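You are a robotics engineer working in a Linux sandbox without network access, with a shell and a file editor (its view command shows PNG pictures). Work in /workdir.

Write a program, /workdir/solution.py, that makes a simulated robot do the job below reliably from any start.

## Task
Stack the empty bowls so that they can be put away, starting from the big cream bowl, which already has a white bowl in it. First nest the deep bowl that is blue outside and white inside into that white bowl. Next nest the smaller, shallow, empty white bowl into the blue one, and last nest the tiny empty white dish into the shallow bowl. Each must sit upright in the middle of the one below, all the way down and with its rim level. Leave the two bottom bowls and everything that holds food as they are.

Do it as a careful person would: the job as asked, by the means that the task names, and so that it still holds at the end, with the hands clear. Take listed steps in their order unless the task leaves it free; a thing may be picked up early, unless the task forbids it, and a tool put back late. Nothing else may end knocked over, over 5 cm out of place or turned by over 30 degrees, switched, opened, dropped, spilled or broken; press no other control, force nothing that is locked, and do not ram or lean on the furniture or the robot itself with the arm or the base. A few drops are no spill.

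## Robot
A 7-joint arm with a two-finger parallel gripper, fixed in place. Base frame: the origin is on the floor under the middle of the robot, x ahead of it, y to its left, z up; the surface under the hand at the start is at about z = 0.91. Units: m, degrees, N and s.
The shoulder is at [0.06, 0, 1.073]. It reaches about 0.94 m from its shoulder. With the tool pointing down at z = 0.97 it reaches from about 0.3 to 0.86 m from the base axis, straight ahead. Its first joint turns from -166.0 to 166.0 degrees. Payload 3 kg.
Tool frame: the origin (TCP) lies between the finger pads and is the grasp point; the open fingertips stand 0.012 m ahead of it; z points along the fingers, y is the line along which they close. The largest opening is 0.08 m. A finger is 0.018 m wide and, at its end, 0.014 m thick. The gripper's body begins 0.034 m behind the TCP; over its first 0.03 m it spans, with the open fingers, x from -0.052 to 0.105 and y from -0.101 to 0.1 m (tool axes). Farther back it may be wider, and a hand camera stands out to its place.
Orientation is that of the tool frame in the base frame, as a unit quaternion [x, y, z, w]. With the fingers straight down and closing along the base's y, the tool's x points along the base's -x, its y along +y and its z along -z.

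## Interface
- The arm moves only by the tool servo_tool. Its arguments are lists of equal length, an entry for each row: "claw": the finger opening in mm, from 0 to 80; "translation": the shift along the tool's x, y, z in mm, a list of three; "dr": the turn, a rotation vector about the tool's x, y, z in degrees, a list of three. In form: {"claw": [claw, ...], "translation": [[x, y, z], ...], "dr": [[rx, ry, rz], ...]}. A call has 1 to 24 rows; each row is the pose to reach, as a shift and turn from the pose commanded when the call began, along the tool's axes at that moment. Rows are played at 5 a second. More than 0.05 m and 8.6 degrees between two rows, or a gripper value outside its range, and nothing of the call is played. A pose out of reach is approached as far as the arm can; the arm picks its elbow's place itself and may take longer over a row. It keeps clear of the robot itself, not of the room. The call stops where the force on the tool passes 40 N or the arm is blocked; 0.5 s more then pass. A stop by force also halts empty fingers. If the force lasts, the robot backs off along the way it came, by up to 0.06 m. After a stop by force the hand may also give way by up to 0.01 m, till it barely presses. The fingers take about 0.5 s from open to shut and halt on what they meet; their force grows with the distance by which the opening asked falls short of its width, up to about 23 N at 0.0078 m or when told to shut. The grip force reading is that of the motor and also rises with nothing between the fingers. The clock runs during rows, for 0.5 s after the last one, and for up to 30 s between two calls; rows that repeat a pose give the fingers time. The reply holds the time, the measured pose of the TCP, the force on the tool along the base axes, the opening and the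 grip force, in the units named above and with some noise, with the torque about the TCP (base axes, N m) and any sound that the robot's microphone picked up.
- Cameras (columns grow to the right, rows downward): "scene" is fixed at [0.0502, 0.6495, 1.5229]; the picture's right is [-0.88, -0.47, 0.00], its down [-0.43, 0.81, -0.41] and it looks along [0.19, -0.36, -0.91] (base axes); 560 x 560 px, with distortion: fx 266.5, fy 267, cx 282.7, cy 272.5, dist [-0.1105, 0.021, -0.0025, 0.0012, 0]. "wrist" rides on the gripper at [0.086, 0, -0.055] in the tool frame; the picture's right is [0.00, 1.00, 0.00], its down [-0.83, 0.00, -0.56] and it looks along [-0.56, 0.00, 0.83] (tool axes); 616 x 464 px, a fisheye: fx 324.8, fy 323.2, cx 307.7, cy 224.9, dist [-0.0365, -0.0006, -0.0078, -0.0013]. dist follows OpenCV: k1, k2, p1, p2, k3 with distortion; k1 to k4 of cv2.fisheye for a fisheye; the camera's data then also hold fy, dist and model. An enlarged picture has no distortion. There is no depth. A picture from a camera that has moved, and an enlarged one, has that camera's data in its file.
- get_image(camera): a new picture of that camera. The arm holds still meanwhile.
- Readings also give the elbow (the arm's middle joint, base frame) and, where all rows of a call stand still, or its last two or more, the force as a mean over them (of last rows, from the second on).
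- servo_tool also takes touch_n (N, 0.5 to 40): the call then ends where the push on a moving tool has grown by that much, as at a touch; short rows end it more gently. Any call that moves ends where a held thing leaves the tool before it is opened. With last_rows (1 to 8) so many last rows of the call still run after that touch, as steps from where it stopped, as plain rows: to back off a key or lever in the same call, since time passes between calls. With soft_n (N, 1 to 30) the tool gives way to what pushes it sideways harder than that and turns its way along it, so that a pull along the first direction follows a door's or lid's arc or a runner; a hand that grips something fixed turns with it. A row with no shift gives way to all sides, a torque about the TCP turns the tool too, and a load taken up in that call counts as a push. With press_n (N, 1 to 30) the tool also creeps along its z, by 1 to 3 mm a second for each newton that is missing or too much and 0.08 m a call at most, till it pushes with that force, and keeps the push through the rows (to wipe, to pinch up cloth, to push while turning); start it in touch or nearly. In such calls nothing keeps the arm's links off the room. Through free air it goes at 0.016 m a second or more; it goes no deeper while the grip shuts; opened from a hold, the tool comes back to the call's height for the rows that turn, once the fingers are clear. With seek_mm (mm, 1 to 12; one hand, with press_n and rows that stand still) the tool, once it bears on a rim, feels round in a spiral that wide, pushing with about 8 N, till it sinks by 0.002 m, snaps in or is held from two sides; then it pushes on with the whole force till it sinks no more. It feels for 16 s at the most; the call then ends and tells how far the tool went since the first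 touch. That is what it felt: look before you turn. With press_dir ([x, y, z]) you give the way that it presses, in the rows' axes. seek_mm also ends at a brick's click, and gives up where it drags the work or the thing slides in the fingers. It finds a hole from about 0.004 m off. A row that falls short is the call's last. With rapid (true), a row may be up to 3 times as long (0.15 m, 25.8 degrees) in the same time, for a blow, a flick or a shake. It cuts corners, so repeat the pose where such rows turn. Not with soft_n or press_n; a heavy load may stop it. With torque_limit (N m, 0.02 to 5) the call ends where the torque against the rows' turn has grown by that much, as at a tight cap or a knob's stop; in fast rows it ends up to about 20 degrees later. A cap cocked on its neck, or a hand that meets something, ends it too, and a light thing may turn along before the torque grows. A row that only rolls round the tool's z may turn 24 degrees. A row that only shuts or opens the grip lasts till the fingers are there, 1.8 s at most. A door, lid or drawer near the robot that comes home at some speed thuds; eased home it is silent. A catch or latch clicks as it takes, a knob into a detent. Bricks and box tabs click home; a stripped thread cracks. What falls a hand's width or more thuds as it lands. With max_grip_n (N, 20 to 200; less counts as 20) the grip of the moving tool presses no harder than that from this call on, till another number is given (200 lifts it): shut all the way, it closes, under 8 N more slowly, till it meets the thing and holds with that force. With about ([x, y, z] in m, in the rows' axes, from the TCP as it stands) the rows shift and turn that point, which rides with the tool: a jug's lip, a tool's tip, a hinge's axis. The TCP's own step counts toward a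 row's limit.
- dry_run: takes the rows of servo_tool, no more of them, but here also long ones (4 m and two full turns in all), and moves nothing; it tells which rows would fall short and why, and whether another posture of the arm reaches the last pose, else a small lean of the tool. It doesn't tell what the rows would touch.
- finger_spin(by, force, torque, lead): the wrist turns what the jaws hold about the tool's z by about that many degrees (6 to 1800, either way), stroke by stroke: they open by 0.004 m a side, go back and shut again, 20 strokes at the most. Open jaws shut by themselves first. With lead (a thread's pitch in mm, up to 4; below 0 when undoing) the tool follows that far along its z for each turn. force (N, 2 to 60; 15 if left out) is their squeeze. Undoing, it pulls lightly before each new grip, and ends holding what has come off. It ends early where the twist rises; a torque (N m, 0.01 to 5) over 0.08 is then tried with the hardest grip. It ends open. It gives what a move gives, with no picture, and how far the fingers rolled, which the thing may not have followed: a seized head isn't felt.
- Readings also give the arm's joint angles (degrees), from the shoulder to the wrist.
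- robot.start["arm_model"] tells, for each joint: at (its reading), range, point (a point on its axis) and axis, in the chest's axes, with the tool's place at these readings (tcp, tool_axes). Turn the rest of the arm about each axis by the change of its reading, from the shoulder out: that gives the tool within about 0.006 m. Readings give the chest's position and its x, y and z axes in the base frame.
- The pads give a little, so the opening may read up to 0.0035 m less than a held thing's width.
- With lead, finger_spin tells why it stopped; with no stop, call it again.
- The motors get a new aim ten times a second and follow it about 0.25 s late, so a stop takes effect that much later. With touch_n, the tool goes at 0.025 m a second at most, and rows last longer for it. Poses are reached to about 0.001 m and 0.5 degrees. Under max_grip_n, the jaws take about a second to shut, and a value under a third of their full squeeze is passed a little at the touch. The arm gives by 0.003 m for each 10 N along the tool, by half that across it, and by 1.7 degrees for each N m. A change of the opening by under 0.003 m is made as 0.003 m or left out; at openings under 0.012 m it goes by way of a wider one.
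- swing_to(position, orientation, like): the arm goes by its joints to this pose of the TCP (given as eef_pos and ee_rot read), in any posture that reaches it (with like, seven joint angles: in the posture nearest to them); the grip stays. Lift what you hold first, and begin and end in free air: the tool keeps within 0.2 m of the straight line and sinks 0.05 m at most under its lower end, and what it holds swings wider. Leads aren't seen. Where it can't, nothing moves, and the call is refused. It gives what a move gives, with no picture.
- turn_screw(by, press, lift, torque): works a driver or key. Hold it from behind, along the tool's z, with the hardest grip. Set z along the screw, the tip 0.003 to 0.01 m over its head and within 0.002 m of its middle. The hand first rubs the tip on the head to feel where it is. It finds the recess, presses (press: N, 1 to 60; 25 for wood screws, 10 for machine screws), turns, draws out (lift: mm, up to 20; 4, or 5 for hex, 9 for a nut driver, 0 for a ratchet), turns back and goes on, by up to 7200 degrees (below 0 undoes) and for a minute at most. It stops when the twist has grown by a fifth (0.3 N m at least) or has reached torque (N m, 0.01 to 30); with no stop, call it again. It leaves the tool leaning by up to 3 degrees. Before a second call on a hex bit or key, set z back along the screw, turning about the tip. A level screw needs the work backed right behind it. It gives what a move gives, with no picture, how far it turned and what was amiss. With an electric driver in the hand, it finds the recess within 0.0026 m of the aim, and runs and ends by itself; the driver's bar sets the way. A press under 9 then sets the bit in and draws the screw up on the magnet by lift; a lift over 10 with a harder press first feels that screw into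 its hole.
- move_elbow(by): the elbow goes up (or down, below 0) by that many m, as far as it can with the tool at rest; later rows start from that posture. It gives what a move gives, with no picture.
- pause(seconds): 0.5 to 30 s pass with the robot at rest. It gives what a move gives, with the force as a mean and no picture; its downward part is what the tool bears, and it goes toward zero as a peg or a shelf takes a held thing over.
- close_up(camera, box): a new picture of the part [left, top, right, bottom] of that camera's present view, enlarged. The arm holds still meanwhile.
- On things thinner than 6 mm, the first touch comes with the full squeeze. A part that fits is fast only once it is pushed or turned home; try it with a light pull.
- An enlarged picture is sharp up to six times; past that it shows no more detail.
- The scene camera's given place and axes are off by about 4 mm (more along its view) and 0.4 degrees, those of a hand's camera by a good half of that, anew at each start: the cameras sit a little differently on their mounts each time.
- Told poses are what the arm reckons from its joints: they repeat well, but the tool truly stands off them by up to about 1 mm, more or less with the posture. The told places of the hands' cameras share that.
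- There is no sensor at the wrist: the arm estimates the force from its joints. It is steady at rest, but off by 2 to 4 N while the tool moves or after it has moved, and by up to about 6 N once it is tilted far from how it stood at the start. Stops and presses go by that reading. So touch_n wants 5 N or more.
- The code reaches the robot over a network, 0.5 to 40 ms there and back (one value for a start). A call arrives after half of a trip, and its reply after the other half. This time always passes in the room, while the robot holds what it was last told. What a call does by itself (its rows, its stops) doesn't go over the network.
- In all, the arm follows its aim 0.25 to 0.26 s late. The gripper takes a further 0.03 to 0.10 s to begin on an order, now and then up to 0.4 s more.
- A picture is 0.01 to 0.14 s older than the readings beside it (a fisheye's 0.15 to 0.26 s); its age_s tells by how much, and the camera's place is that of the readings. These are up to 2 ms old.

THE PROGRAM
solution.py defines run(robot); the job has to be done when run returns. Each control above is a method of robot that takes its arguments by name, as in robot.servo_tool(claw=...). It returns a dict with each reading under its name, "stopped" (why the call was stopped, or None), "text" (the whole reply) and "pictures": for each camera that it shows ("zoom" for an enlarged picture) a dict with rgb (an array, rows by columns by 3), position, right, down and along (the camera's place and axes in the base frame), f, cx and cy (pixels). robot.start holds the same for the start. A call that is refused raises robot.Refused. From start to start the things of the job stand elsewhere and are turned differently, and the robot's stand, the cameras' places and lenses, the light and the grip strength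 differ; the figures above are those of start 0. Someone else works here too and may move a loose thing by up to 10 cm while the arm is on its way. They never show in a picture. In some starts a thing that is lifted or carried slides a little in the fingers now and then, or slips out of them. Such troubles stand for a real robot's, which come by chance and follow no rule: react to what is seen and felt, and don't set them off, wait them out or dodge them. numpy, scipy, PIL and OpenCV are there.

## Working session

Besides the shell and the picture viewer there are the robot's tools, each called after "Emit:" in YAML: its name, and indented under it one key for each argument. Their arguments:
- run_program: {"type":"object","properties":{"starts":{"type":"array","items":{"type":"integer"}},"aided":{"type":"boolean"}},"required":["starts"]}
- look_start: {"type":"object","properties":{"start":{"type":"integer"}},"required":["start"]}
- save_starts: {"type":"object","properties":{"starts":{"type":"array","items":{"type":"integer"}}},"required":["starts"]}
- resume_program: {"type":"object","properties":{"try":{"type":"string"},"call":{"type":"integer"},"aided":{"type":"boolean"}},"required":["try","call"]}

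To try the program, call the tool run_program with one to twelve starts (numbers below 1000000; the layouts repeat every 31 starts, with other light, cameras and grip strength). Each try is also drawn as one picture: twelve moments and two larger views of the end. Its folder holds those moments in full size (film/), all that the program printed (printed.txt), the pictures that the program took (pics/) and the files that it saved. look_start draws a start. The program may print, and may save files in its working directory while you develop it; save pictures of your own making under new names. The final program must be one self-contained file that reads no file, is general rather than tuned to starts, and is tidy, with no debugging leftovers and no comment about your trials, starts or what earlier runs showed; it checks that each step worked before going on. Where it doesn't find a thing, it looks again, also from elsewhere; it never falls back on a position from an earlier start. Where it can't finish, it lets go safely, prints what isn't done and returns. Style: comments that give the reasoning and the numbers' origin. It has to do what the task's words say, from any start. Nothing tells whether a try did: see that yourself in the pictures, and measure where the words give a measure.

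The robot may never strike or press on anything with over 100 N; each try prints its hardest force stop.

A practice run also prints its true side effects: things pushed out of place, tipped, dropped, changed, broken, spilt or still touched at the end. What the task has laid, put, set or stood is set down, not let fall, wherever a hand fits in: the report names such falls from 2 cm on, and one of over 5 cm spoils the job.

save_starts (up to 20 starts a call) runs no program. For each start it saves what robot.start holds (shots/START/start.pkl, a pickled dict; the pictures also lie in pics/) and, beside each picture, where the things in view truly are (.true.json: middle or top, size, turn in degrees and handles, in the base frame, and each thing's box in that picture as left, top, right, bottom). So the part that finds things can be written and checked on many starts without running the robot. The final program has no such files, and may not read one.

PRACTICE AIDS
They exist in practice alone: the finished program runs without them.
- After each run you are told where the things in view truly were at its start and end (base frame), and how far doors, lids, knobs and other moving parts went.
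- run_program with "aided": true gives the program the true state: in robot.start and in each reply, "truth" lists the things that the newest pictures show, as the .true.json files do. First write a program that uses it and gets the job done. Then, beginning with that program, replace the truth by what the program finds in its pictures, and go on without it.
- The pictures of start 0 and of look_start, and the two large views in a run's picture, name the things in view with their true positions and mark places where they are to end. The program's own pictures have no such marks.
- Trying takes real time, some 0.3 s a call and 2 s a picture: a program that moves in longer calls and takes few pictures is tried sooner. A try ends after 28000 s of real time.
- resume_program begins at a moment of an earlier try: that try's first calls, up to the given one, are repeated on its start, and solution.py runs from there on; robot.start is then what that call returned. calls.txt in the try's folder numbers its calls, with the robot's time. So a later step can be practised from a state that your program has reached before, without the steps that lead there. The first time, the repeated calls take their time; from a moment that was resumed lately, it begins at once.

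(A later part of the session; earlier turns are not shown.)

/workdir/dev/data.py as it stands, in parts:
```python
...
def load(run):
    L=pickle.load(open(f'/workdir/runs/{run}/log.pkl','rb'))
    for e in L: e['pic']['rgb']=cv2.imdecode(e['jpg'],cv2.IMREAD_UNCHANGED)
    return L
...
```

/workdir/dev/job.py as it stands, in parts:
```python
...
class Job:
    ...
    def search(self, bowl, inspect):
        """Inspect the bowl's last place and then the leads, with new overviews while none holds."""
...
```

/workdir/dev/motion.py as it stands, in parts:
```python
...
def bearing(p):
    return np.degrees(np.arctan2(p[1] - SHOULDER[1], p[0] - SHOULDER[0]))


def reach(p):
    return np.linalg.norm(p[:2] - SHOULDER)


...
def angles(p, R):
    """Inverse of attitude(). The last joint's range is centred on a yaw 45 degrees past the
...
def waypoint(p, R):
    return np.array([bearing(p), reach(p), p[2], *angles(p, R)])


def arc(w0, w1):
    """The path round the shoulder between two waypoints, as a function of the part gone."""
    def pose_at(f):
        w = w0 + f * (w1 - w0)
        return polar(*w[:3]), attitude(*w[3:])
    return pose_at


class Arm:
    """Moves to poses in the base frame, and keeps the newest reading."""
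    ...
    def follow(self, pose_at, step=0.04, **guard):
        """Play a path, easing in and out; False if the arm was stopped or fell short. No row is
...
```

Emit:
run_program:
  starts: [10]
  aided: true

```text
start 10: the program ran to its end; ended at 4 s after 3 calls; force stops 0; side effects: none; picture: runs/025_start10/film.png
truly, at the start (base frame, m): cereal bowl middle [0.021, 0.485, 0.944], turned -56.0 degrees; rice bowl top [0.346, 0.346, 0.926], turned -45.0 degrees; small white bowl middle [0.135, 0.675, 0.931], turned -45.0 degrees; rice bowl top [0.021, 0.485, 0.918], turned -56.0 degrees; sauce dish middle [0.255, 0.584, 0.923], turned 95.0 degrees; white bowl top [0.135, 0.675, 0.916], turned -45.0 degrees; spring onion piece middle [-0.343, 0.488, 0.954], turned 22.0 degrees; spring onion piece middle [-0.358, 0.488, 0.955], turned 28.0 degrees; clay pot middle [-0.389, 0.53, 0.993], turned -45.0 degrees; peeled chestnut middle [-0.111, 0.672, 0.963], turned -159.0 degrees; ginger slice middle [-0.375, 0.473, 0.952], turned -45.0 degrees; peeled chestnut middle [-0.123, 0.694, 0.973], turned 136.0 degrees; spring onion piece middle [-0.377, 0.493, 0.956], turned -164.0 degrees; peeled chestnut middle [-0.135, 0.663, 0.944], turned 141.0 degrees; ginger slice middle [-0.345, 0.587, 0.953], turned -47.0 degrees; spring onion piece middle [-0.367, 0.535, 0.953], turned 148.0 degrees
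truly, at the end (base frame, m): cereal bowl middle [0.021, 0.485, 0.944], turned -56.0 degrees; rice bowl top [0.346, 0.346, 0.926], turned -45.0 degrees; small white bowl middle [0.135, 0.675, 0.931], turned -45.0 degrees; rice bowl top [0.021, 0.485, 0.918], turned -56.0 degrees; sauce dish middle [0.255, 0.584, 0.923], turned 95.0 degrees; white bowl top [0.135, 0.675, 0.916], turned -45.0 degrees; serving bowl middle [0.346, 0.346, 0.96], turned -45.0 degrees; cereal bowl middle [0.346, 0.346, 0.952], turned -45.0 degrees; lid middle [0.557, 0.291, 1.093], turned -45.0 degrees; goji berry dish middle [0.4, 0.647, 0.928], turned -45.0 degrees; lid middle [-0.01, 0.81, 1.163], turned -42.0 degrees; star anise middle [0.225, 0.759, 0.923], turned -26.0 degrees; star anise middle [0.209, 0.768, 0.93], turned -12.0 degrees; star anise middle [0.202, 0.759, 0.921], turned -45.0 degrees; spice bowl middle [0.214, 0.78, 0.93], turned -45.0 degrees
[116.02   0.52   1.18   0.     0.     0.  ]
would fall short: row 6, 7, 8, 9, 10, 11, 12, 13 (row 6: the arm would meet the robot's body; short by 0.006 m and 0.0 degrees; another posture of the arm reaches the last pose)
every row is in reach
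[0.2314, 0.4696, 1.2502] [71.3, -10.4, -1.2, 103.9, -0.2, 86.6, 0.2] None
{'at': [103.86, -8.01, 11.4, 111.75, 1.62, 76.11, 114.74], 'range': [[-164.0, 164.0], [-99.0, 99.0], [-164.0, 164.0], [6.0, 174.0], [-164.0, 164.0], [-33.0, 179.0], [-209.0, 119.0]], 'point': [[0.06, 0.0, 0.0], [0.06, 0.0, 0.0], [0.0705, -0.0427, 0.3129], [0.0355, 0.0311, 0.3242], [-0.131, 0.3866, 0.312], [-0.131, 0.3866, 0.312], [-0.1679, 0.4665, 0.205]], 'axis': [[0.0, 0.0, 1.0], [-0.9709, -0.2395, 0.0], [0.0334, -0.1352, 0.9903], [-0.9048, -0.4249, -0.0275], [-0.4066, 0.8815, -0.2402], [-0.908, -0.4189, -0.0001], [0.0002, -0.0001, -1.0]], 'slides': [False, False, False, False, False, False, False], 'tcp': [-0.1678, 0.4665, 0.105], 'tool_axes': [[-1.0, -0.0004, -0.0002], [-0.0004, 1.0, -0.0001], [0.0002, -0.0001, -1.0]]}
```

Emit:
save_starts:
  starts: [1020,1021,1022,1023,1024,1025,1026,1027,1028,1029,1030,1031,1032,1033,1034,1035,1036,1037,1038,1039]

```text
shots/1020: start.pkl, pics/000_scene.true.json, pics/000_wrist.true.json
shots/1021: start.pkl, pics/000_scene.true.json, pics/000_wrist.true.json
shots/1022: start.pkl, pics/000_scene.true.json, pics/000_wrist.true.json
shots/1023: start.pkl, pics/000_scene.true.json, pics/000_wrist.true.json
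shots/1024: start.pkl, pics/000_scene.true.json, pics/000_wrist.true.json
shots/1025: start.pkl, pics/000_scene.true.json, pics/000_wrist.true.json
shots/1026: start.pkl, pics/000_scene.true.json, pics/000_wrist.true.json
shots/1027: start.pkl, pics/000_scene.true.json, pics/000_wrist.true.json
shots/1028: start.pkl, pics/000_scene.true.json, pics/000_wrist.true.json
shots/1029: start.pkl, pics/000_scene.true.json, pics/000_wrist.true.json
shots/1030: start.pkl, pics/000_scene.true.json, pics/000_wrist.true.json
shots/1031: start.pkl, pics/000_scene.true.json, pics/000_wrist.true.json
shots/1032: start.pkl, pics/000_scene.true.json, pics/000_wrist.true.json
shots/1033: start.pkl, pics/000_scene.true.json, pics/000_wrist.true.json
shots/1034: start.pkl, pics/000_scene.true.json, pics/000_wrist.true.json
shots/1035: start.pkl, pics/000_scene.true.json, pics/000_wrist.true.json
shots/1036: start.pkl, pics/000_scene.true.json, pics/000_wrist.true.json
shots/1037: start.pkl, pics/000_scene.true.json, pics/000_wrist.true.json
shots/1038: start.pkl, pics/000_scene.true.json, pics/000_wrist.true.json
shots/1039: start.pkl, pics/000_scene.true.json, pics/000_wrist.true.json
```

```bash
cd /workdir && python - <<'E'
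import pickle,numpy as np,glob,json
rows=[]
for f in glob.glob('/workdir/shots/*/start.pkl'):
    s=int(f.split('/')[-2]); d=pickle.load(open(f,'rb'))
    p=np.array(d['eef_pos']); b=np.degrees(np.arctan2(p[1],p[0]-.06))
    rows.append((s%31,s,round(b),round(np.hypot(p[1],p[0]-.06),2),round(p[2],2),round(d['joint angles'][0]),round(d['joint angles'][2])))
rows.sort()
import itertools
for k,g in itertools.groupby(rows,key=lambda r:r[0]): print(k,'  '.join(f'{r[1]}:b{r[2]} r{r[3]} z{r[4]} q{r[5]},{r[6]}' for r in g))
E
```

```text
0 0:b70 r0.5 z1.23 q69,1  31:b58 r0.39 z1.27 q52,4  1023:b62 r0.49 z1.3 q59,3
1 1:b84 r0.47 z1.2 q67,15  32:b102 r0.49 z1.21 q51,44  1024:b56 r0.42 z1.21 q52,3
2 2:b27 r0.46 z1.3 q25,2  33:b53 r0.5 z1.25 q52,1  1025:b43 r0.39 z1.26 q37,5
3 3:b100 r0.49 z1.23 q48,44  34:b41 r0.5 z1.23 q40,1  1026:b108 r0.4 z1.25 q84,18
4 4:b125 r0.44 z1.27 q54,49  35:b70 r0.39 z1.25 q73,-2  1027:b93 r0.45 z1.25 q66,22
5 5:b33 r0.34 z1.24 q27,4  36:b82 r0.43 z1.23 q76,4  1028:b85 r0.4 z1.25 q75,8
6 6:b62 r0.43 z1.27 q58,3  37:b77 r0.47 z1.27 q74,2  1029:b40 r0.39 z1.3 q31,6
7 7:b116 r0.41 z1.18 q48,49  38:b39 r0.39 z1.28 q31,5  1030:b38 r0.44 z1.25 q34,3
8 8:b68 r0.43 z1.27 q63,4  39:b35 r0.5 z1.29 q32,2  1000:b9 r0.41 z1.2 q6,2  1031:b86 r0.5 z1.22 q68,16
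9 9:b110 r0.43 z1.25 q87,18  1001:b103 r0.5 z1.26 q46,48  1032:b58 r0.37 z1.29 q50,6
10 10:b116 r0.52 z1.18 q104,11  1002:b43 r0.44 z1.26 q39,4  1033:b113 r0.58 z1.28 q122,-9
11 11:b47 r0.37 z1.25 q42,4  1003:b88 r0.43 z1.22 q64,19  1034:b65 r0.5 z1.27 q65,0
12 12:b38 r0.44 z1.23 q33,4  1004:b50 r0.51 z1.27 q50,1  1035:b38 r0.44 z1.22 q33,3
13 13:b61 r0.48 z1.26 q60,1  1005:b107 r0.4 z1.23 q83,18  1036:b53 r0.41 z1.27 q47,4
14 14:b49 r0.47 z1.22 q46,3  1006:b109 r0.58 z1.3 q77,35  1037:b101 r0.4 z1.28 q70,22
15 15:b124 r0.41 z1.21 q53,47  1007:b87 r0.4 z1.21 q68,15  1038:b39 r0.43 z1.3 q34,4
16 16:b122 r0.44 z1.22 q53,49  1008:b79 r0.47 z1.3 q77,2  1039:b54 r0.38 z1.23 q49,3
17 17:b67 r0.41 z1.23 q67,0  1009:b39 r0.38 z1.22 q33,5
18 18:b65 r0.46 z1.2 q64,1  1010:b107 r0.42 z1.25 q75,25
19 19:b81 r0.42 z1.21 q77,3  1011:b85 r0.36 z1.29 q73,8
20 20:b76 r0.53 z1.22 q75,1  1012:b92 r0.54 z1.2 q78,14
21 21:b90 r0.44 z1.22 q64,21  1013:b79 r0.53 z1.22 q77,1
22 22:b51 r0.42 z1.23 q42,7  1014:b92 r0.41 z1.2 q64,22
23 23:b17 r0.35 z1.21 q14,2  1015:b69 r0.44 z1.3 q64,4
24 24:b57 r0.47 z1.28 q54,3  1016:b99 r0.49 z1.29 q85,12
25 25:b96 r0.39 z1.26 q65,22  1017:b79 r0.47 z1.31 q76,2
26 26:b2 r0.48 z1.27 q1,1  1018:b-6 r0.4 z1.27 q0,-4
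27 27:b113 r0.58 z1.28 q127,-15  1019:b78 r0.54 z1.27 q77,0
28 28:b70 r0.41 z1.29 q66,3  1020:b77 r0.46 z1.3 q74,2
29 29:b5 r0.45 z1.31 q3,2  1021:b75 r0.5 z1.26 q73,2
30 30:b92 r0.41 z1.25 q65,20  1022:b118 r0.59 z1.18 q124,-7
```

```bash
cd /workdir && python - <<'E'
import pickle,numpy as np
for s in (4,7,15,16,3,32,1001,1006,10,27,1022,9,1010):
    d=pickle.load(open(f'/workdir/shots/{s}/start.pkl','rb'))
    P=np.array(d['arm_model']['point'])+[0,0,1.073]
    e,w=P[3],P[4]
    f=(0.195-e[1])/(w[1]-e[1])
    print(s,'elbow',e.round(2),'wrist',w.round(2),'j7',P[6].round(2),'x at y=.195',(e+f*(w-e)).round(3))
E
python - <<'E'
import cv2,glob,numpy as np
fs=['/workdir/runs/023_start15/film/'+f for f in sorted(__import__('os').listdir('/workdir/runs/023_start15/film'))[:2]]+[sorted(glob.glob('/workdir/runs/023_start10/film/*'))[0]]
ims=[cv2.imread(f) for f in fs]; print(fs,[i.shape for i in ims])
cv2.imwrite('/workdir/pics/a.png',np.hstack(ims))
E
```

```text
4 elbow [-0.08 -0.08  1.36] wrist [-0.18  0.27  1.48] j7 [-0.2   0.36  1.37] x at y=.195 [-0.158  0.195  1.453]
7 elbow [-0.12 -0.11  1.32] wrist [-0.13  0.28  1.39] j7 [-0.12  0.37  1.28] x at y=.195 [-0.129  0.195  1.371]
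15 elbow [-0.11 -0.13  1.32] wrist [-0.16  0.25  1.42] j7 [-0.16  0.34  1.31] x at y=.195 [-0.156  0.195  1.404]
16 elbow [-0.09 -0.09  1.35] wrist [-0.16  0.29  1.43] j7 [-0.17  0.37  1.32] x at y=.195 [-0.144  0.195  1.411]
3 elbow [-0.01  0.01  1.39] wrist [-0.03  0.4   1.44] j7 [-0.03  0.48  1.33] x at y=.195 [-0.019  0.195  1.415]
32 elbow [-0.01  0.    1.39] wrist [-0.04  0.4   1.42] j7 [-0.04  0.48  1.31] x at y=.195 [-0.024  0.195  1.406]
1001 elbow [-0.01  0.01  1.39] wrist [-0.05  0.4   1.46] j7 [-0.05  0.49  1.36] x at y=.195 [-0.03   0.195  1.425]
1006 elbow [0.04 0.12 1.38] wrist [-0.1   0.46  1.5 ] j7 [-0.13  0.54  1.4 ] x at y=.195 [0.007 0.195 1.407]
10 elbow [0.04 0.03 1.4 ] wrist [-0.13  0.39  1.38] j7 [-0.17  0.47  1.28] x at y=.195 [-0.041  0.195  1.392]
27 elbow [0.01 0.1  1.38] wrist [-0.13  0.45  1.48] j7 [-0.17  0.53  1.38] x at y=.195 [-0.028  0.195  1.407]
1022 elbow [0.01 0.09 1.38] wrist [-0.17  0.44  1.39] j7 [-0.21  0.52  1.28] x at y=.195 [-0.045  0.195  1.383]
9 elbow [ 0.03 -0.06  1.39] wrist [-0.07  0.32  1.46] j7 [-0.09  0.4   1.35] x at y=.195 [-0.035  0.195  1.435]
1010 elbow [ 0.01 -0.06  1.39] wrist [-0.05  0.32  1.46] j7 [-0.07  0.41  1.35] x at y=.195 [-0.035  0.195  1.437]
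['/workdir/runs/023_start15/film/00_0s.png', '/workdir/runs/023_start15/film/01_23s.png', '/workdir/runs/023_start10/film/00_0s.png'] [(400, 640, 3), (400, 640, 3), (400, 640, 3)]
```

View /workdir/pics/a.png

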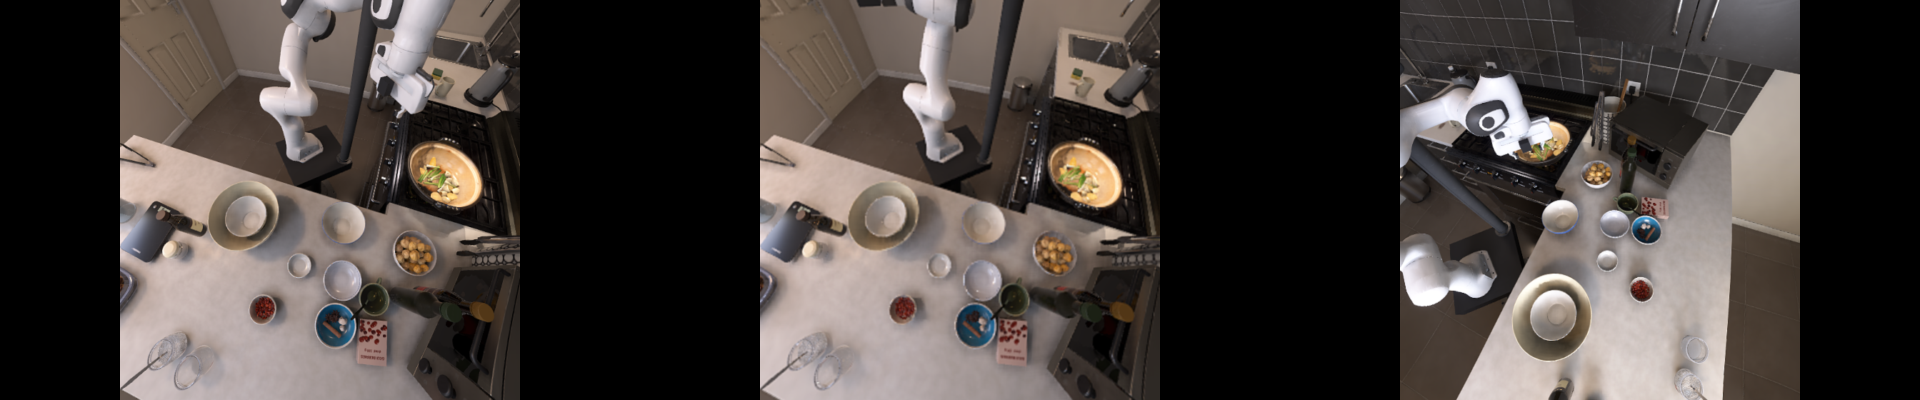

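Emit:
save_starts:
  starts: [2019,2022,2030,2031,2050,2053,2061,2062,2081,2084,2092,2093,2112,2115,2123,2124,2143,2146,2154,2155]

```text
shots/2019: start.pkl, pics/000_scene.true.json, pics/000_wrist.true.json
shots/2022: start.pkl, pics/000_scene.true.json, pics/000_wrist.true.json
shots/2030: start.pkl, pics/000_scene.true.json, pics/000_wrist.true.json
shots/2031: start.pkl, pics/000_scene.true.json, pics/000_wrist.true.json
shots/2050: start.pkl, pics/000_scene.true.json, pics/000_wrist.true.json
shots/2053: start.pkl, pics/000_scene.true.json, pics/000_wrist.true.json
shots/2061: start.pkl, pics/000_scene.true.json, pics/000_wrist.true.json
shots/2062: start.pkl, pics/000_scene.true.json, pics/000_wrist.true.json
shots/2081: start.pkl, pics/000_scene.true.json, pics/000_wrist.true.json
shots/2084: start.pkl, pics/000_scene.true.json, pics/000_wrist.true.json
shots/2092: start.pkl, pics/000_scene.true.json, pics/000_wrist.true.json
shots/2093: start.pkl, pics/000_scene.true.json, pics/000_wrist.true.json
shots/2112: start.pkl, pics/000_scene.true.json, pics/000_wrist.true.json
shots/2115: start.pkl, pics/000_scene.true.json, pics/000_wrist.true.json
shots/2123: start.pkl, pics/000_scene.true.json, pics/000_wrist.true.json
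shots/2124: start.pkl, pics/000_scene.true.json, pics/000_wrist.true.json
shots/2143: start.pkl, pics/000_scene.true.json, pics/000_wrist.true.json
shots/2146: start.pkl, pics/000_scene.true.json, pics/000_wrist.true.json
shots/2154: start.pkl, pics/000_scene.true.json, pics/000_wrist.true.json
shots/2155: start.pkl, pics/000_scene.true.json, pics/000_wrist.true.json
```

Emit:
save_starts:
  starts: [2174,2177,2185,2186,2205,2208,2216,2217,2236,2239,2247,2248,2267,2270,2278,2279,2298,2301,2309,2310]

```text
shots/2174: start.pkl, pics/000_scene.true.json, pics/000_wrist.true.json
shots/2177: start.pkl, pics/000_scene.true.json, pics/000_wrist.true.json
shots/2185: start.pkl, pics/000_scene.true.json, pics/000_wrist.true.json
shots/2186: start.pkl, pics/000_scene.true.json, pics/000_wrist.true.json
shots/2205: start.pkl, pics/000_scene.true.json, pics/000_wrist.true.json
shots/2208: start.pkl, pics/000_scene.true.json, pics/000_wrist.true.json
shots/2216: start.pkl, pics/000_scene.true.json, pics/000_wrist.true.json
shots/2217: start.pkl, pics/000_scene.true.json, pics/000_wrist.true.json
shots/2236: start.pkl, pics/000_scene.true.json, pics/000_wrist.true.json
shots/2239: start.pkl, pics/000_scene.true.json, pics/000_wrist.true.json
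shots/2247: start.pkl, pics/000_scene.true.json, pics/000_wrist.true.json
shots/2248: start.pkl, pics/000_scene.true.json, pics/000_wrist.true.json
shots/2267: start.pkl, pics/000_scene.true.json, pics/000_wrist.true.json
shots/2270: start.pkl, pics/000_scene.true.json, pics/000_wrist.true.json
shots/2278: start.pkl, pics/000_scene.true.json, pics/000_wrist.true.json
shots/2279: start.pkl, pics/000_scene.true.json, pics/000_wrist.true.json
shots/2298: start.pkl, pics/000_scene.true.json, pics/000_wrist.true.json
shots/2301: start.pkl, pics/000_scene.true.json, pics/000_wrist.true.json
shots/2309: start.pkl, pics/000_scene.true.json, pics/000_wrist.true.json
shots/2310: start.pkl, pics/000_scene.true.json, pics/000_wrist.true.json
```

Emit:
save_starts:
  starts: [2329,2332,2340,2341,2360,2363,2371,2372,2391,2394,2402,2403,2422,2425,2433,2434,2453,2456,2464,2465]

```text
shots/2329: start.pkl, pics/000_scene.true.json, pics/000_wrist.true.json
shots/2332: start.pkl, pics/000_scene.true.json, pics/000_wrist.true.json
shots/2340: start.pkl, pics/000_scene.true.json, pics/000_wrist.true.json
shots/2341: start.pkl, pics/000_scene.true.json, pics/000_wrist.true.json
shots/2360: start.pkl, pics/000_scene.true.json, pics/000_wrist.true.json
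shots/2363: start.pkl, pics/000_scene.true.json, pics/000_wrist.true.json
shots/2371: start.pkl, pics/000_scene.true.json, pics/000_wrist.true.json
shots/2372: start.pkl, pics/000_scene.true.json, pics/000_wrist.true.json
shots/2391: start.pkl, pics/000_scene.true.json, pics/000_wrist.true.json
shots/2394: start.pkl, pics/000_scene.true.json, pics/000_wrist.true.json
shots/2402: start.pkl, pics/000_scene.true.json, pics/000_wrist.true.json
shots/2403: start.pkl, pics/000_scene.true.json, pics/000_wrist.true.json
shots/2422: start.pkl, pics/000_scene.true.json, pics/000_wrist.true.json
shots/2425: start.pkl, pics/000_scene.true.json, pics/000_wrist.true.json
shots/2433: start.pkl, pics/000_scene.true.json, pics/000_wrist.true.json
shots/2434: start.pkl, pics/000_scene.true.json, pics/000_wrist.true.json
shots/2453: start.pkl, pics/000_scene.true.json, pics/000_wrist.true.json
shots/2456: start.pkl, pics/000_scene.true.json, pics/000_wrist.true.json
shots/2464: start.pkl, pics/000_scene.true.json, pics/000_wrist.true.json
shots/2465: start.pkl, pics/000_scene.true.json, pics/000_wrist.true.json
```

```bash
cd /workdir && cat > dev/starts.py <<'E'
import pickle,numpy as np,glob
rows=[]
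for f in glob.glob('/workdir/shots/*/start.pkl'):
    s=int(f.split('/')[-2]); d=pickle.load(open(f,'rb'))
    p=np.array(d['eef_pos']); b=np.degrees(np.arctan2(p[1],p[0]-.06))
    P=np.array(d['arm_model']['point'])+[0,0,1.073]; e,w=P[3],P[4]; x=e[0]+(0.195-e[1])/(w[1]-e[1])*(w-e)[0]
    if b>104: rows.append((round(x,3),s,round(b),round(np.hypot(p[1],p[0]-.06),2),round(p[2],2),round(d['joint angles'][0]),round(d['joint angles'][2])))
for r in sorted(rows): print('x%.3f s%d b%d r%.2f z%.2f q%d,%d'%r)
E
python dev/starts.py
```

```text
x-0.203 s2270 b122 r0.51 z1.18 q27,67
x-0.183 s2112 b128 r0.44 z1.28 q46,52
x-0.175 s2422 b127 r0.46 z1.26 q49,54
x-0.171 s2425 b126 r0.44 z1.23 q52,51
x-0.158 s4 b125 r0.44 z1.27 q54,49
x-0.156 s15 b124 r0.41 z1.21 q53,47
x-0.156 s2084 b124 r0.44 z1.24 q55,49
x-0.151 s2174 b123 r0.44 z1.26 q52,50
x-0.144 s16 b122 r0.44 z1.22 q53,49
x-0.139 s2185 b120 r0.44 z1.29 q45,49
x-0.138 s2453 b120 r0.44 z1.25 q48,49
x-0.134 s2363 b122 r0.44 z1.18 q61,48
x-0.132 s2465 b118 r0.44 z1.28 q43,49
x-0.129 s7 b116 r0.41 z1.18 q48,49
x-0.045 s1022 b118 r0.59 z1.18 q124,-7
x-0.045 s2205 b111 r0.50 z1.18 q68,38
x-0.043 s2309 b113 r0.50 z1.18 q80,30
x-0.041 s10 b116 r0.52 z1.18 q104,11
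x-0.041 s2155 b112 r0.50 z1.18 q80,30
x-0.038 s2360 b116 r0.55 z1.20 q99,17
x-0.037 s2248 b116 r0.52 z1.27 q112,4
x-0.035 s9 b110 r0.43 z1.25 q87,18
x-0.035 s1010 b107 r0.42 z1.25 q75,25
x-0.029 s1026 b108 r0.40 z1.25 q84,18
x-0.028 s27 b113 r0.58 z1.28 q127,-15
x-0.028 s1033 b113 r0.58 z1.28 q122,-9
x-0.025 s1005 b107 r0.40 z1.23 q83,18
x-0.013 s2081 b109 r0.58 z1.28 q124,-16
x0.007 s1006 b109 r0.58 z1.30 q77,35
```

```bash
cd /workdir && cat dev/motion.py > solution.py; cat >> solution.py <<'E'
import itertools,re
def run(robot):
    arm=Arm(robot); out=open('notes.txt','w')
    w0 = waypoint(arm.p, arm.R)
    b=70; home = [b, 0.5, 1.25, b, 0, 0]
    good=[]
    for back,far,high,first in itertools.product((160,175,150),(.55,.5,.6),(1.8,1.86),(0,1,2)):
        route=[w0, [[w0[0], far, 1.28, w0[3], 0, 0],[w0[0]+15, far, w0[2]+.02, w0[3], 0, 0],[w0[0]+25, far, 1.28, w0[3]+25, 0, 0]][first], [back, 0.5, 1.32, back - 70, 0, 0],
                           [back, 0.45, 1.55, back - 20, 0, -45], [back, 0.33, high, back, 0, -90],
                           [b, 0.33, high, b, 0, -90], [b, 0.5, 1.5, b, 0, -45], home]
        legs = [arc(np.array(begin, float), np.array(end, float)) for begin, end in zip(route, route[1:])]
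        t=robot.dry_run(**arm.rows([leg(f) for leg in legs for f in np.arange(1, 4) / 3]))['text']
        print(back,far,high,first,'|',t[:150].replace('\n',' '),file=out)
        if 'fall short' not in t: good.append((legs,back,far,high,first))
    p,R=arc(w0,np.array(home,float))(1)
    upright = [bearing(p), 200 * (reach(p) - 0.52), 0, 100, 0, 90, bearing(p) - angles(p, R)[0]]
    try:
        r=robot.swing_to(position=p.tolist(), like=upright, orientation=Rot.from_matrix(R).as_quat().tolist()); print('SWING',r['eef_pos'],r['joint angles'],r['stopped'],file=out); out.close(); return
    except robot.Refused as e: print('REFUSED',e,file=out)
    if good:
        print('USE',good[0][1:],file=out)
        for leg in good[0][0]:
            ok=arm.follow(leg); print('LEG',ok,arm.reading['joint angles'],arm.reading['elbow'],arm.reading['stopped'],file=out)
            if not ok: break
    out.close()
E
```

```text
(no output)
```

Emit:
run_program:
  starts: [2270,2112,2425,2185,2363,2465]
  aided: true

```text
start 2270: the program ran to its end; ended at 27 s after 63 calls; force stops 0; side effects: none; picture: runs/030_start2270/film.png
truly, at the start (base frame, m): cereal bowl middle [0.015, 0.525, 0.944], turned -143.0 degrees; rice bowl top [0.311, 0.382, 0.926], turned -45.0 degrees; small white bowl middle [0.1, 0.711, 0.931], turned -45.0 degrees; rice bowl top [0.015, 0.525, 0.918], turned -143.0 degrees; sauce dish middle [0.444, 0.588, 0.923], turned 125.0 degrees; white bowl top [0.1, 0.711, 0.916], turned -45.0 degrees; spring onion piece middle [-0.378, 0.523, 0.954], turned 22.0 degrees; spring onion piece middle [-0.393, 0.523, 0.955], turned 28.0 degrees; ginger slice middle [-0.411, 0.508, 0.952], turned -45.0 degrees; spring onion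 piece middle [-0.412, 0.529, 0.956], turned -164.0 degrees; clay pot middle [-0.424, 0.566, 0.993], turned -45.0 degrees; garlic clove middle [-0.433, 0.495, 0.954], turned -114.0 degrees; front right burner knob middle [-0.283, 0.442, 0.866], turned to 180.0 degrees (shut 0.0, open 270.0); spring onion piece middle [-0.402, 0.57, 0.953], turned 148.0 degrees; spring onion piece middle [-0.432, 0.557, 0.952], turned 167.0 degrees; ginger slice middle [-0.38, 0.622, 0.953], turned -47.0 degrees
truly, at the end (base frame, m): cereal bowl middle [0.015, 0.525, 0.944], turned -143.0 degrees; rice bowl top [0.311, 0.382, 0.926], turned -45.0 degrees; small white bowl middle [0.1, 0.711, 0.931], turned -45.0 degrees; rice bowl top [0.015, 0.525, 0.918], turned -143.0 degrees; sauce dish middle [0.444, 0.588, 0.923], turned 125.0 degrees; white bowl top [0.1, 0.711, 0.916], turned -45.0 degrees; serving bowl middle [0.311, 0.382, 0.96], turned -45.0 degrees; cereal bowl middle [0.311, 0.382, 0.952], turned -45.0 degrees; lid middle [0.522, 0.327, 1.093], turned -45.0 degrees; goji berry dish middle [0.364, 0.682, 0.928], turned -45.0 degrees; soy sauce bottle middle [0.522, 0.327, 1.004], turned -45.0 degrees
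truly, parts that move: front right burner knob turns from 0 (shut) to 270 (open) degrees: 180 at the start, 180 to 180 on the way, 180 at the end

start 2112: the program ran to its end; ended at 26 s after 62 calls; force stops 0; side effects: none; picture: runs/030_start2112/film.png
truly, at the start (base frame, m): cereal bowl middle [0.042, 0.54, 0.944], turned -64.0 degrees; rice bowl top [0.346, 0.417, 0.926], turned -45.0 degrees; small white bowl middle [0.135, 0.746, 0.931], turned -45.0 degrees; rice bowl top [0.042, 0.54, 0.918], turned -64.0 degrees; sauce dish middle [0.218, 0.598, 0.923], turned -16.0 degrees; white bowl top [0.135, 0.746, 0.916], turned -45.0 degrees; spring onion piece middle [-0.343, 0.559, 0.954], turned 22.0 degrees; ginger slice middle [-0.375, 0.544, 0.952], turned -45.0 degrees; spring onion piece middle [-0.358, 0.558, 0.955], turned 28.0 degrees; garlic clove middle [-0.398, 0.53, 0.954], turned -114.0 degrees; spring onion piece middle [-0.377, 0.564, 0.956], turned -164.0 degrees; clay pot middle [-0.389, 0.601, 0.993], turned -45.0 degrees; ginger slice middle [-0.443, 0.529, 0.963], turned -56.0 degrees; spring onion piece middle [-0.43, 0.542, 0.959], turned 140.0 degrees; rear right burner knob middle [-0.331, 0.394, 0.866], turned to 0.0 degrees (shut 0.0, open 270.0); front right burner knob middle [-0.248, 0.477, 0.866], turned to 180.0 degrees (shut 0.0, open 270.0)
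truly, at the end (base frame, m): cereal bowl middle [0.042, 0.54, 0.944], turned -64.0 degrees; rice bowl top [0.346, 0.417, 0.926], turned -45.0 degrees; small white bowl middle [0.135, 0.746, 0.931], turned -45.0 degrees; rice bowl top [0.042, 0.54, 0.918], turned -64.0 degrees; sauce dish middle [0.218, 0.598, 0.923], turned -16.0 degrees; white bowl top [0.135, 0.746, 0.916], turned -45.0 degrees; serving bowl middle [0.346, 0.417, 0.96], turned -45.0 degrees; cereal bowl middle [0.346, 0.417, 0.952], turned -45.0 degrees; lid middle [0.557, 0.362, 1.093], turned -45.0 degrees; soy sauce bottle middle [0.557, 0.362, 1.004], turned -45.0 degrees; goji berry dish middle [0.399, 0.718, 0.928], turned -45.0 degrees
truly, parts that move: rear right burner knob turns from 0 (shut) to 270 (open) degrees: 0 at the start, 0 to 0 on the way, 0 at the end; front right burner knob turns from 0 (shut) to 270 (open) degrees: 180 at the start, 180 to 180 on the way, 180 at the end

start 2425: the program ran to its end; ended at 27 s after 62 calls; force stops 0; side effects: none; picture: runs/030_start2425/film.png
truly, at the start (base frame, m): cereal bowl middle [0.015, 0.525, 0.944], turned -143.0 degrees; rice bowl top [0.311, 0.382, 0.926], turned -45.0 degrees; small white bowl middle [0.099, 0.711, 0.931], turned -45.0 degrees; rice bowl top [0.015, 0.525, 0.918], turned -143.0 degrees; sauce dish middle [0.444, 0.588, 0.923], turned 125.0 degrees; white bowl top [0.099, 0.711, 0.916], turned -45.0 degrees; spring onion piece middle [-0.378, 0.523, 0.954], turned 22.0 degrees; spring onion piece middle [-0.393, 0.523, 0.955], turned 28.0 degrees; ginger slice middle [-0.411, 0.508, 0.952], turned -45.0 degrees; front right burner knob middle [-0.284, 0.442, 0.866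], turned to 180.0 degrees (shut 0.0, open 270.0); garlic clove middle [-0.433, 0.495, 0.954], turned -114.0 degrees; spring onion piece middle [-0.412, 0.529, 0.956], turned -164.0 degrees; clay pot middle [-0.424, 0.566, 0.993], turned -45.0 degrees; rear right burner knob middle [-0.366, 0.359, 0.866], turned to 0.0 degrees (shut 0.0, open 270.0); spring onion piece middle [-0.465, 0.507, 0.959], turned 140.0 degrees; spring onion piece middle [-0.403, 0.57, 0.953], turned 148.0 degrees
truly, at the end (base frame, m): cereal bowl middle [0.015, 0.525, 0.944], turned -143.0 degrees; rice bowl top [0.311, 0.382, 0.926], turned -45.0 degrees; small white bowl middle [0.099, 0.711, 0.931], turned -45.0 degrees; rice bowl top [0.015, 0.525, 0.918], turned -143.0 degrees; sauce dish middle [0.444, 0.588, 0.923], turned 125.0 degrees; white bowl top [0.099, 0.711, 0.916], turned -45.0 degrees; serving bowl middle [0.311, 0.382, 0.96], turned -45.0 degrees; cereal bowl middle [0.311, 0.382, 0.952], turned -45.0 degrees; lid middle [0.522, 0.327, 1.093], turned -45.0 degrees; goji berry dish middle [0.364, 0.683, 0.928], turned -45.0 degrees; soy sauce bottle middle [0.522, 0.327, 1.004], turned -45.0 degrees
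truly, parts that move: front right burner knob turns from 0 (shut) to 270 (open) degrees: 180 at the start, 180 to 180 on the way, 180 at the end; rear right burner knob turns from 0 (shut) to 270 (open) degrees: 0 at the start, 0 to 0 on the way, 0 at the end

start 2185: the program ran to its end; ended at 25 s after 62 calls; force stops 0; side effects: none; picture: runs/030_start2185/film.png
truly, at the start (base frame, m): cereal bowl middle [0.082, 0.549, 0.944], turned 19.0 degrees; rice bowl top [0.382, 0.382, 0.926], turned -45.0 degrees; small white bowl middle [0.17, 0.711, 0.931], turned -45.0 degrees; rice bowl top [0.082, 0.549, 0.918], turned 19.0 degrees; sauce dish middle [0.278, 0.608, 0.923], turned -146.0 degrees; white bowl top [0.17, 0.711, 0.916], turned -45.0 degrees; spring onion piece middle [-0.307, 0.523, 0.954], turned 22.0 degrees; spring onion piece middle [-0.322, 0.523, 0.955], turned 28.0 degrees; ginger slice middle [-0.34, 0.508, 0.952], turned -45.0 degrees; clay pot middle [-0.354, 0.566, 0.993], turned -45.0 degrees; garlic clove middle [-0.362, 0.495, 0.954], turned -114.0 degrees; spring onion piece middle [-0.342, 0.529, 0.956], turned -164.0 degrees; spring onion piece middle [-0.394, 0.507, 0.959], turned 140.0 degrees; ginger slice middle [-0.407, 0.493, 0.963], turned -56.0 degrees; spring onion piece middle [-0.332, 0.57, 0.953], turned 148.0 degrees; spring onion piece middle [-0.361, 0.557, 0.952], turned 167.0 degrees
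truly, at the end (base frame, m): cereal bowl middle [0.082, 0.549, 0.944], turned 19.0 degrees; rice bowl top [0.382, 0.382, 0.926], turned -45.0 degrees; small white bowl middle [0.17, 0.711, 0.931], turned -45.0 degrees; rice bowl top [0.082, 0.549, 0.918], turned 19.0 degrees; sauce dish middle [0.278, 0.608, 0.923], turned -146.0 degrees; white bowl top [0.17, 0.711, 0.916], turned -45.0 degrees; serving bowl middle [0.382, 0.382, 0.96], turned -45.0 degrees; cereal bowl middle [0.382, 0.382, 0.952], turned -45.0 degrees; lid middle [0.592, 0.327, 1.093], turned -45.0 degrees; lid middle [0.025, 0.846, 1.163], turned -42.0 degrees; goji berry dish middle [0.435, 0.683, 0.928], turned -45.0 degrees

start 2363: the program ran to its end; ended at 27 s after 62 calls; force stops 0; side effects: none; picture: runs/030_start2363/film.png
truly, at the start (base frame, m): cereal bowl middle [0.015, 0.525, 0.944], turned -143.0 degrees; rice bowl top [0.311, 0.382, 0.926], turned -45.0 degrees; small white bowl middle [0.1, 0.711, 0.931], turned -45.0 degrees; rice bowl top [0.015, 0.525, 0.918], turned -143.0 degrees; sauce dish middle [0.444, 0.588, 0.923], turned 125.0 degrees; white bowl top [0.1, 0.711, 0.916], turned -45.0 degrees; front right burner knob middle [-0.283, 0.442, 0.866], turned to 180.0 degrees (shut 0.0, open 270.0); spring onion piece middle [-0.378, 0.523, 0.954], turned 22.0 degrees; spring onion piece middle [-0.393, 0.523, 0.955], turned 28.0 degrees; ginger slice middle [-0.411, 0.508, 0.952], turned -45.0 degrees; spring onion piece middle [-0.412, 0.529, 0.956], turned -164.0 degrees; garlic clove middle [-0.433, 0.495, 0.954], turned -114.0 degrees; rear right burner knob middle [-0.366, 0.359, 0.866], turned to 0.0 degrees (shut 0.0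, open 270.0); clay pot middle [-0.424, 0.566, 0.993], turned -45.0 degrees; spring onion piece middle [-0.402, 0.57, 0.953], turned 148.0 degrees; spring onion piece middle [-0.465, 0.507, 0.959], turned 140.0 degrees
truly, at the end (base frame, m): cereal bowl middle [0.015, 0.525, 0.944], turned -143.0 degrees; rice bowl top [0.311, 0.382, 0.926], turned -45.0 degrees; small white bowl middle [0.1, 0.711, 0.931], turned -45.0 degrees; rice bowl top [0.015, 0.525, 0.918], turned -143.0 degrees; sauce dish middle [0.444, 0.588, 0.923], turned 125.0 degrees; white bowl top [0.1, 0.711, 0.916], turned -45.0 degrees; serving bowl middle [0.311, 0.382, 0.96], turned -45.0 degrees; cereal bowl middle [0.311, 0.382, 0.952], turned -45.0 degrees; lid middle [0.522, 0.327, 1.093], turned -45.0 degrees; goji berry dish middle [0.364, 0.682, 0.928], turned -45.0 degrees; soy sauce bottle middle [0.522, 0.327, 1.004], turned -45.0 degrees
truly, parts that move: front right burner knob turns from 0 (shut) to 270 (open) degrees: 180 at the start, 180 to 180 on the way, 180 at the end; rear right burner knob turns from 0 (shut) to 270 (open) degrees: 0 at the start, 0 to 0 on the way, 0 at the end

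start 2465: the program ran to its end; ended at 27 s after 62 calls; force stops 0; side effects: none; picture: runs/030_start2465/film.png
truly, at the start (base frame, m): cereal bowl middle [0.125, 0.435, 0.944], turned -135.0 degrees; rice bowl top [0.382, 0.382, 0.926], turned -45.0 degrees; small white bowl middle [0.17, 0.711, 0.931], turned -45.0 degrees; rice bowl top [0.125, 0.435, 0.918], turned -135.0 degrees; sauce dish middle [0.273, 0.602, 0.923], turned 143.0 degrees; white bowl top [0.17, 0.711, 0.916], turned -45.0 degrees; spring onion piece middle [-0.307, 0.523, 0.954], turned 22.0 degrees; spring onion piece middle [-0.322, 0.523, 0.955], turned 28.0 degrees; ginger slice middle [-0.34, 0.508, 0.952], turned -45.0 degrees; clay pot middle [-0.354, 0.566, 0.993], turned -45.0 degrees; spring onion piece middle [-0.342, 0.529, 0.956], turned -164.0 degrees; garlic clove middle [-0.362, 0.495, 0.954], turned -114.0 degrees; spring onion piece middle [-0.332, 0.57, 0.953], turned 148.0 degrees; spring onion piece middle [-0.394, 0.507, 0.959], turned 140.0 degrees; front right burner knob middle [-0.213, 0.442, 0.866], turned to 180.0 degrees (shut 0.0, open 270.0); ginger slice middle [-0.407, 0.493, 0.963], turned -56.0 degrees
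truly, at the end (base frame, m): cereal bowl middle [0.125, 0.435, 0.944], turned -135.0 degrees; rice bowl top [0.382, 0.382, 0.926], turned -45.0 degrees; small white bowl middle [0.17, 0.711, 0.931], turned -45.0 degrees; rice bowl top [0.125, 0.435, 0.918], turned -135.0 degrees; sauce dish middle [0.273, 0.602, 0.923], turned 143.0 degrees; white bowl top [0.17, 0.711, 0.916], turned -45.0 degrees; serving bowl middle [0.382, 0.382, 0.96], turned -45.0 degrees; cereal bowl middle [0.382, 0.382, 0.952], turned -45.0 degrees; lid middle [0.592, 0.327, 1.093], turned -45.0 degrees; lid middle [0.025, 0.846, 1.163], turned -42.0 degrees; goji berry dish middle [0.435, 0.683, 0.928], turned -45.0 degrees
truly, parts that move: front right burner knob turns from 0 (shut) to 270 (open) degrees: 180 at the start, 180 to 180 on the way, 180 at the end
```

```bash
cd /workdir && python - <<'E'
import glob,re
T={}
for d in sorted(glob.glob('runs/030_*')):
    L=open(d+'/notes.txt').read().splitlines()
    for l in L[:54]:
        k,t=l.split('|'); m=re.search(r'row (\d+)',t)
        T.setdefault(k,[]).append('ok' if 'fall short' not in t else m[1])
    print(d,L[54][:110],'|',L[55:56], [l.split()[1] for l in L[56:]])
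for k,v in T.items():
    if k.split()[2]=='1.8': print(k,*v)
print(sum(x=='ok' for k,v in T.items() if k.split()[2]=='1.8' for x in v),sum(x=='ok' for k,v in T.items() if k.split()[2]!='1.8' for x in v))
E
tail -7 runs/030_start2270/notes.txt | cut -c1-120
```

```text
runs/030_start2112 REFUSED it found no way there; nothing moved | ['USE (160, 0.55, 1.8, 0)'] ['True', 'True', 'True', 'True', 'True', 'True', 'True']
runs/030_start2185 REFUSED it found no way there; nothing moved | ['USE (160, 0.55, 1.8, 1)'] ['True', 'True', 'True', 'True', 'True', 'True', 'True']
runs/030_start2270 REFUSED it found no way there; nothing moved | ['USE (175, 0.55, 1.8, 0)'] ['True', 'True', 'True', 'True', 'True', 'True', 'True']
runs/030_start2363 REFUSED it found no way there; nothing moved | ['USE (160, 0.55, 1.8, 0)'] ['True', 'True', 'True', 'True', 'True', 'True', 'True']
runs/030_start2425 REFUSED it found no way there; nothing moved | ['USE (160, 0.55, 1.8, 0)'] ['True', 'True', 'True', 'True', 'True', 'True', 'True']
runs/030_start2465 REFUSED it found no way there; nothing moved | ['USE (160, 0.55, 1.8, 1)'] ['True', 'True', 'True', 'True', 'True', 'True', 'True']
160 0.55 1.8 0  ok 15 9 ok ok 15
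160 0.55 1.8 1  ok ok 9 ok ok ok
160 0.55 1.8 2  ok ok 9 ok ok ok
160 0.5 1.8 0  ok 15 4 ok ok 15
160 0.5 1.8 1  ok ok 9 ok ok ok
160 0.5 1.8 2  ok ok 9 ok 1 ok
160 0.6 1.8 0  16 3 3 3 ok 3
160 0.6 1.8 1  ok ok 9 ok ok ok
160 0.6 1.8 2  ok ok 9 ok ok ok
175 0.55 1.8 0  ok 15 ok ok ok 15
175 0.55 1.8 1  ok ok ok ok ok ok
175 0.55 1.8 2  ok ok ok ok ok ok
175 0.5 1.8 0  ok 16 4 ok ok 15
175 0.5 1.8 1  ok ok ok ok ok ok
175 0.5 1.8 2  ok ok ok ok 1 ok
175 0.6 1.8 0  ok 3 3 3 ok 3
175 0.6 1.8 1  ok ok ok ok ok ok
175 0.6 1.8 2  ok ok ok ok ok ok
150 0.55 1.8 0  16 16 8 8 8 14
150 0.55 1.8 1  16 15 8 8 8 15
150 0.55 1.8 2  16 16 8 8 8 15
150 0.5 1.8 0  16 16 4 8 8 15
150 0.5 1.8 1  16 15 8 8 8 15
150 0.5 1.8 2  16 15 8 8 1 15
150 0.6 1.8 0  16 3 3 3 8 3
150 0.6 1.8 1  16 15 8 8 8 16
150 0.6 1.8 2  16 15 8 8 8 16
80 83
LEG True [7.3, -54.7, 64.7, 83.4, 54.2, 114.4, 87.7] [-0.1849, 0.044, 1.284] None
LEG True [62.9, -56.0, 55.8, 85.1, 52.9, 120.8, 31.5] [-0.1081, -0.1789, 1.2881] None
LEG True [80.1, -53.0, 33.9, 85.2, 55.3, 92.5, -16.0] [-0.022, -0.2, 1.318] None
LEG True [92.2, -41.1, 17.5, 72.8, 77.9, 69.5, -28.6] [0.0409, -0.1491, 1.3628] None
LEG True [34.0, -33.8, 12.3, 76.3, 34.0, 49.1, -16.2] [-0.0399, -0.046, 1.38] None
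LEG True [31.2, -27.7, 24.9, 96.7, 21.9, 64.2, -13.4] [-0.0269, -0.0119, 1.3871] None
LEG True [29.9, -13.4, 35.0, 104.2, 7.5, 86.9, -6.0] [0.0301, 0.037, 1.396] None
```

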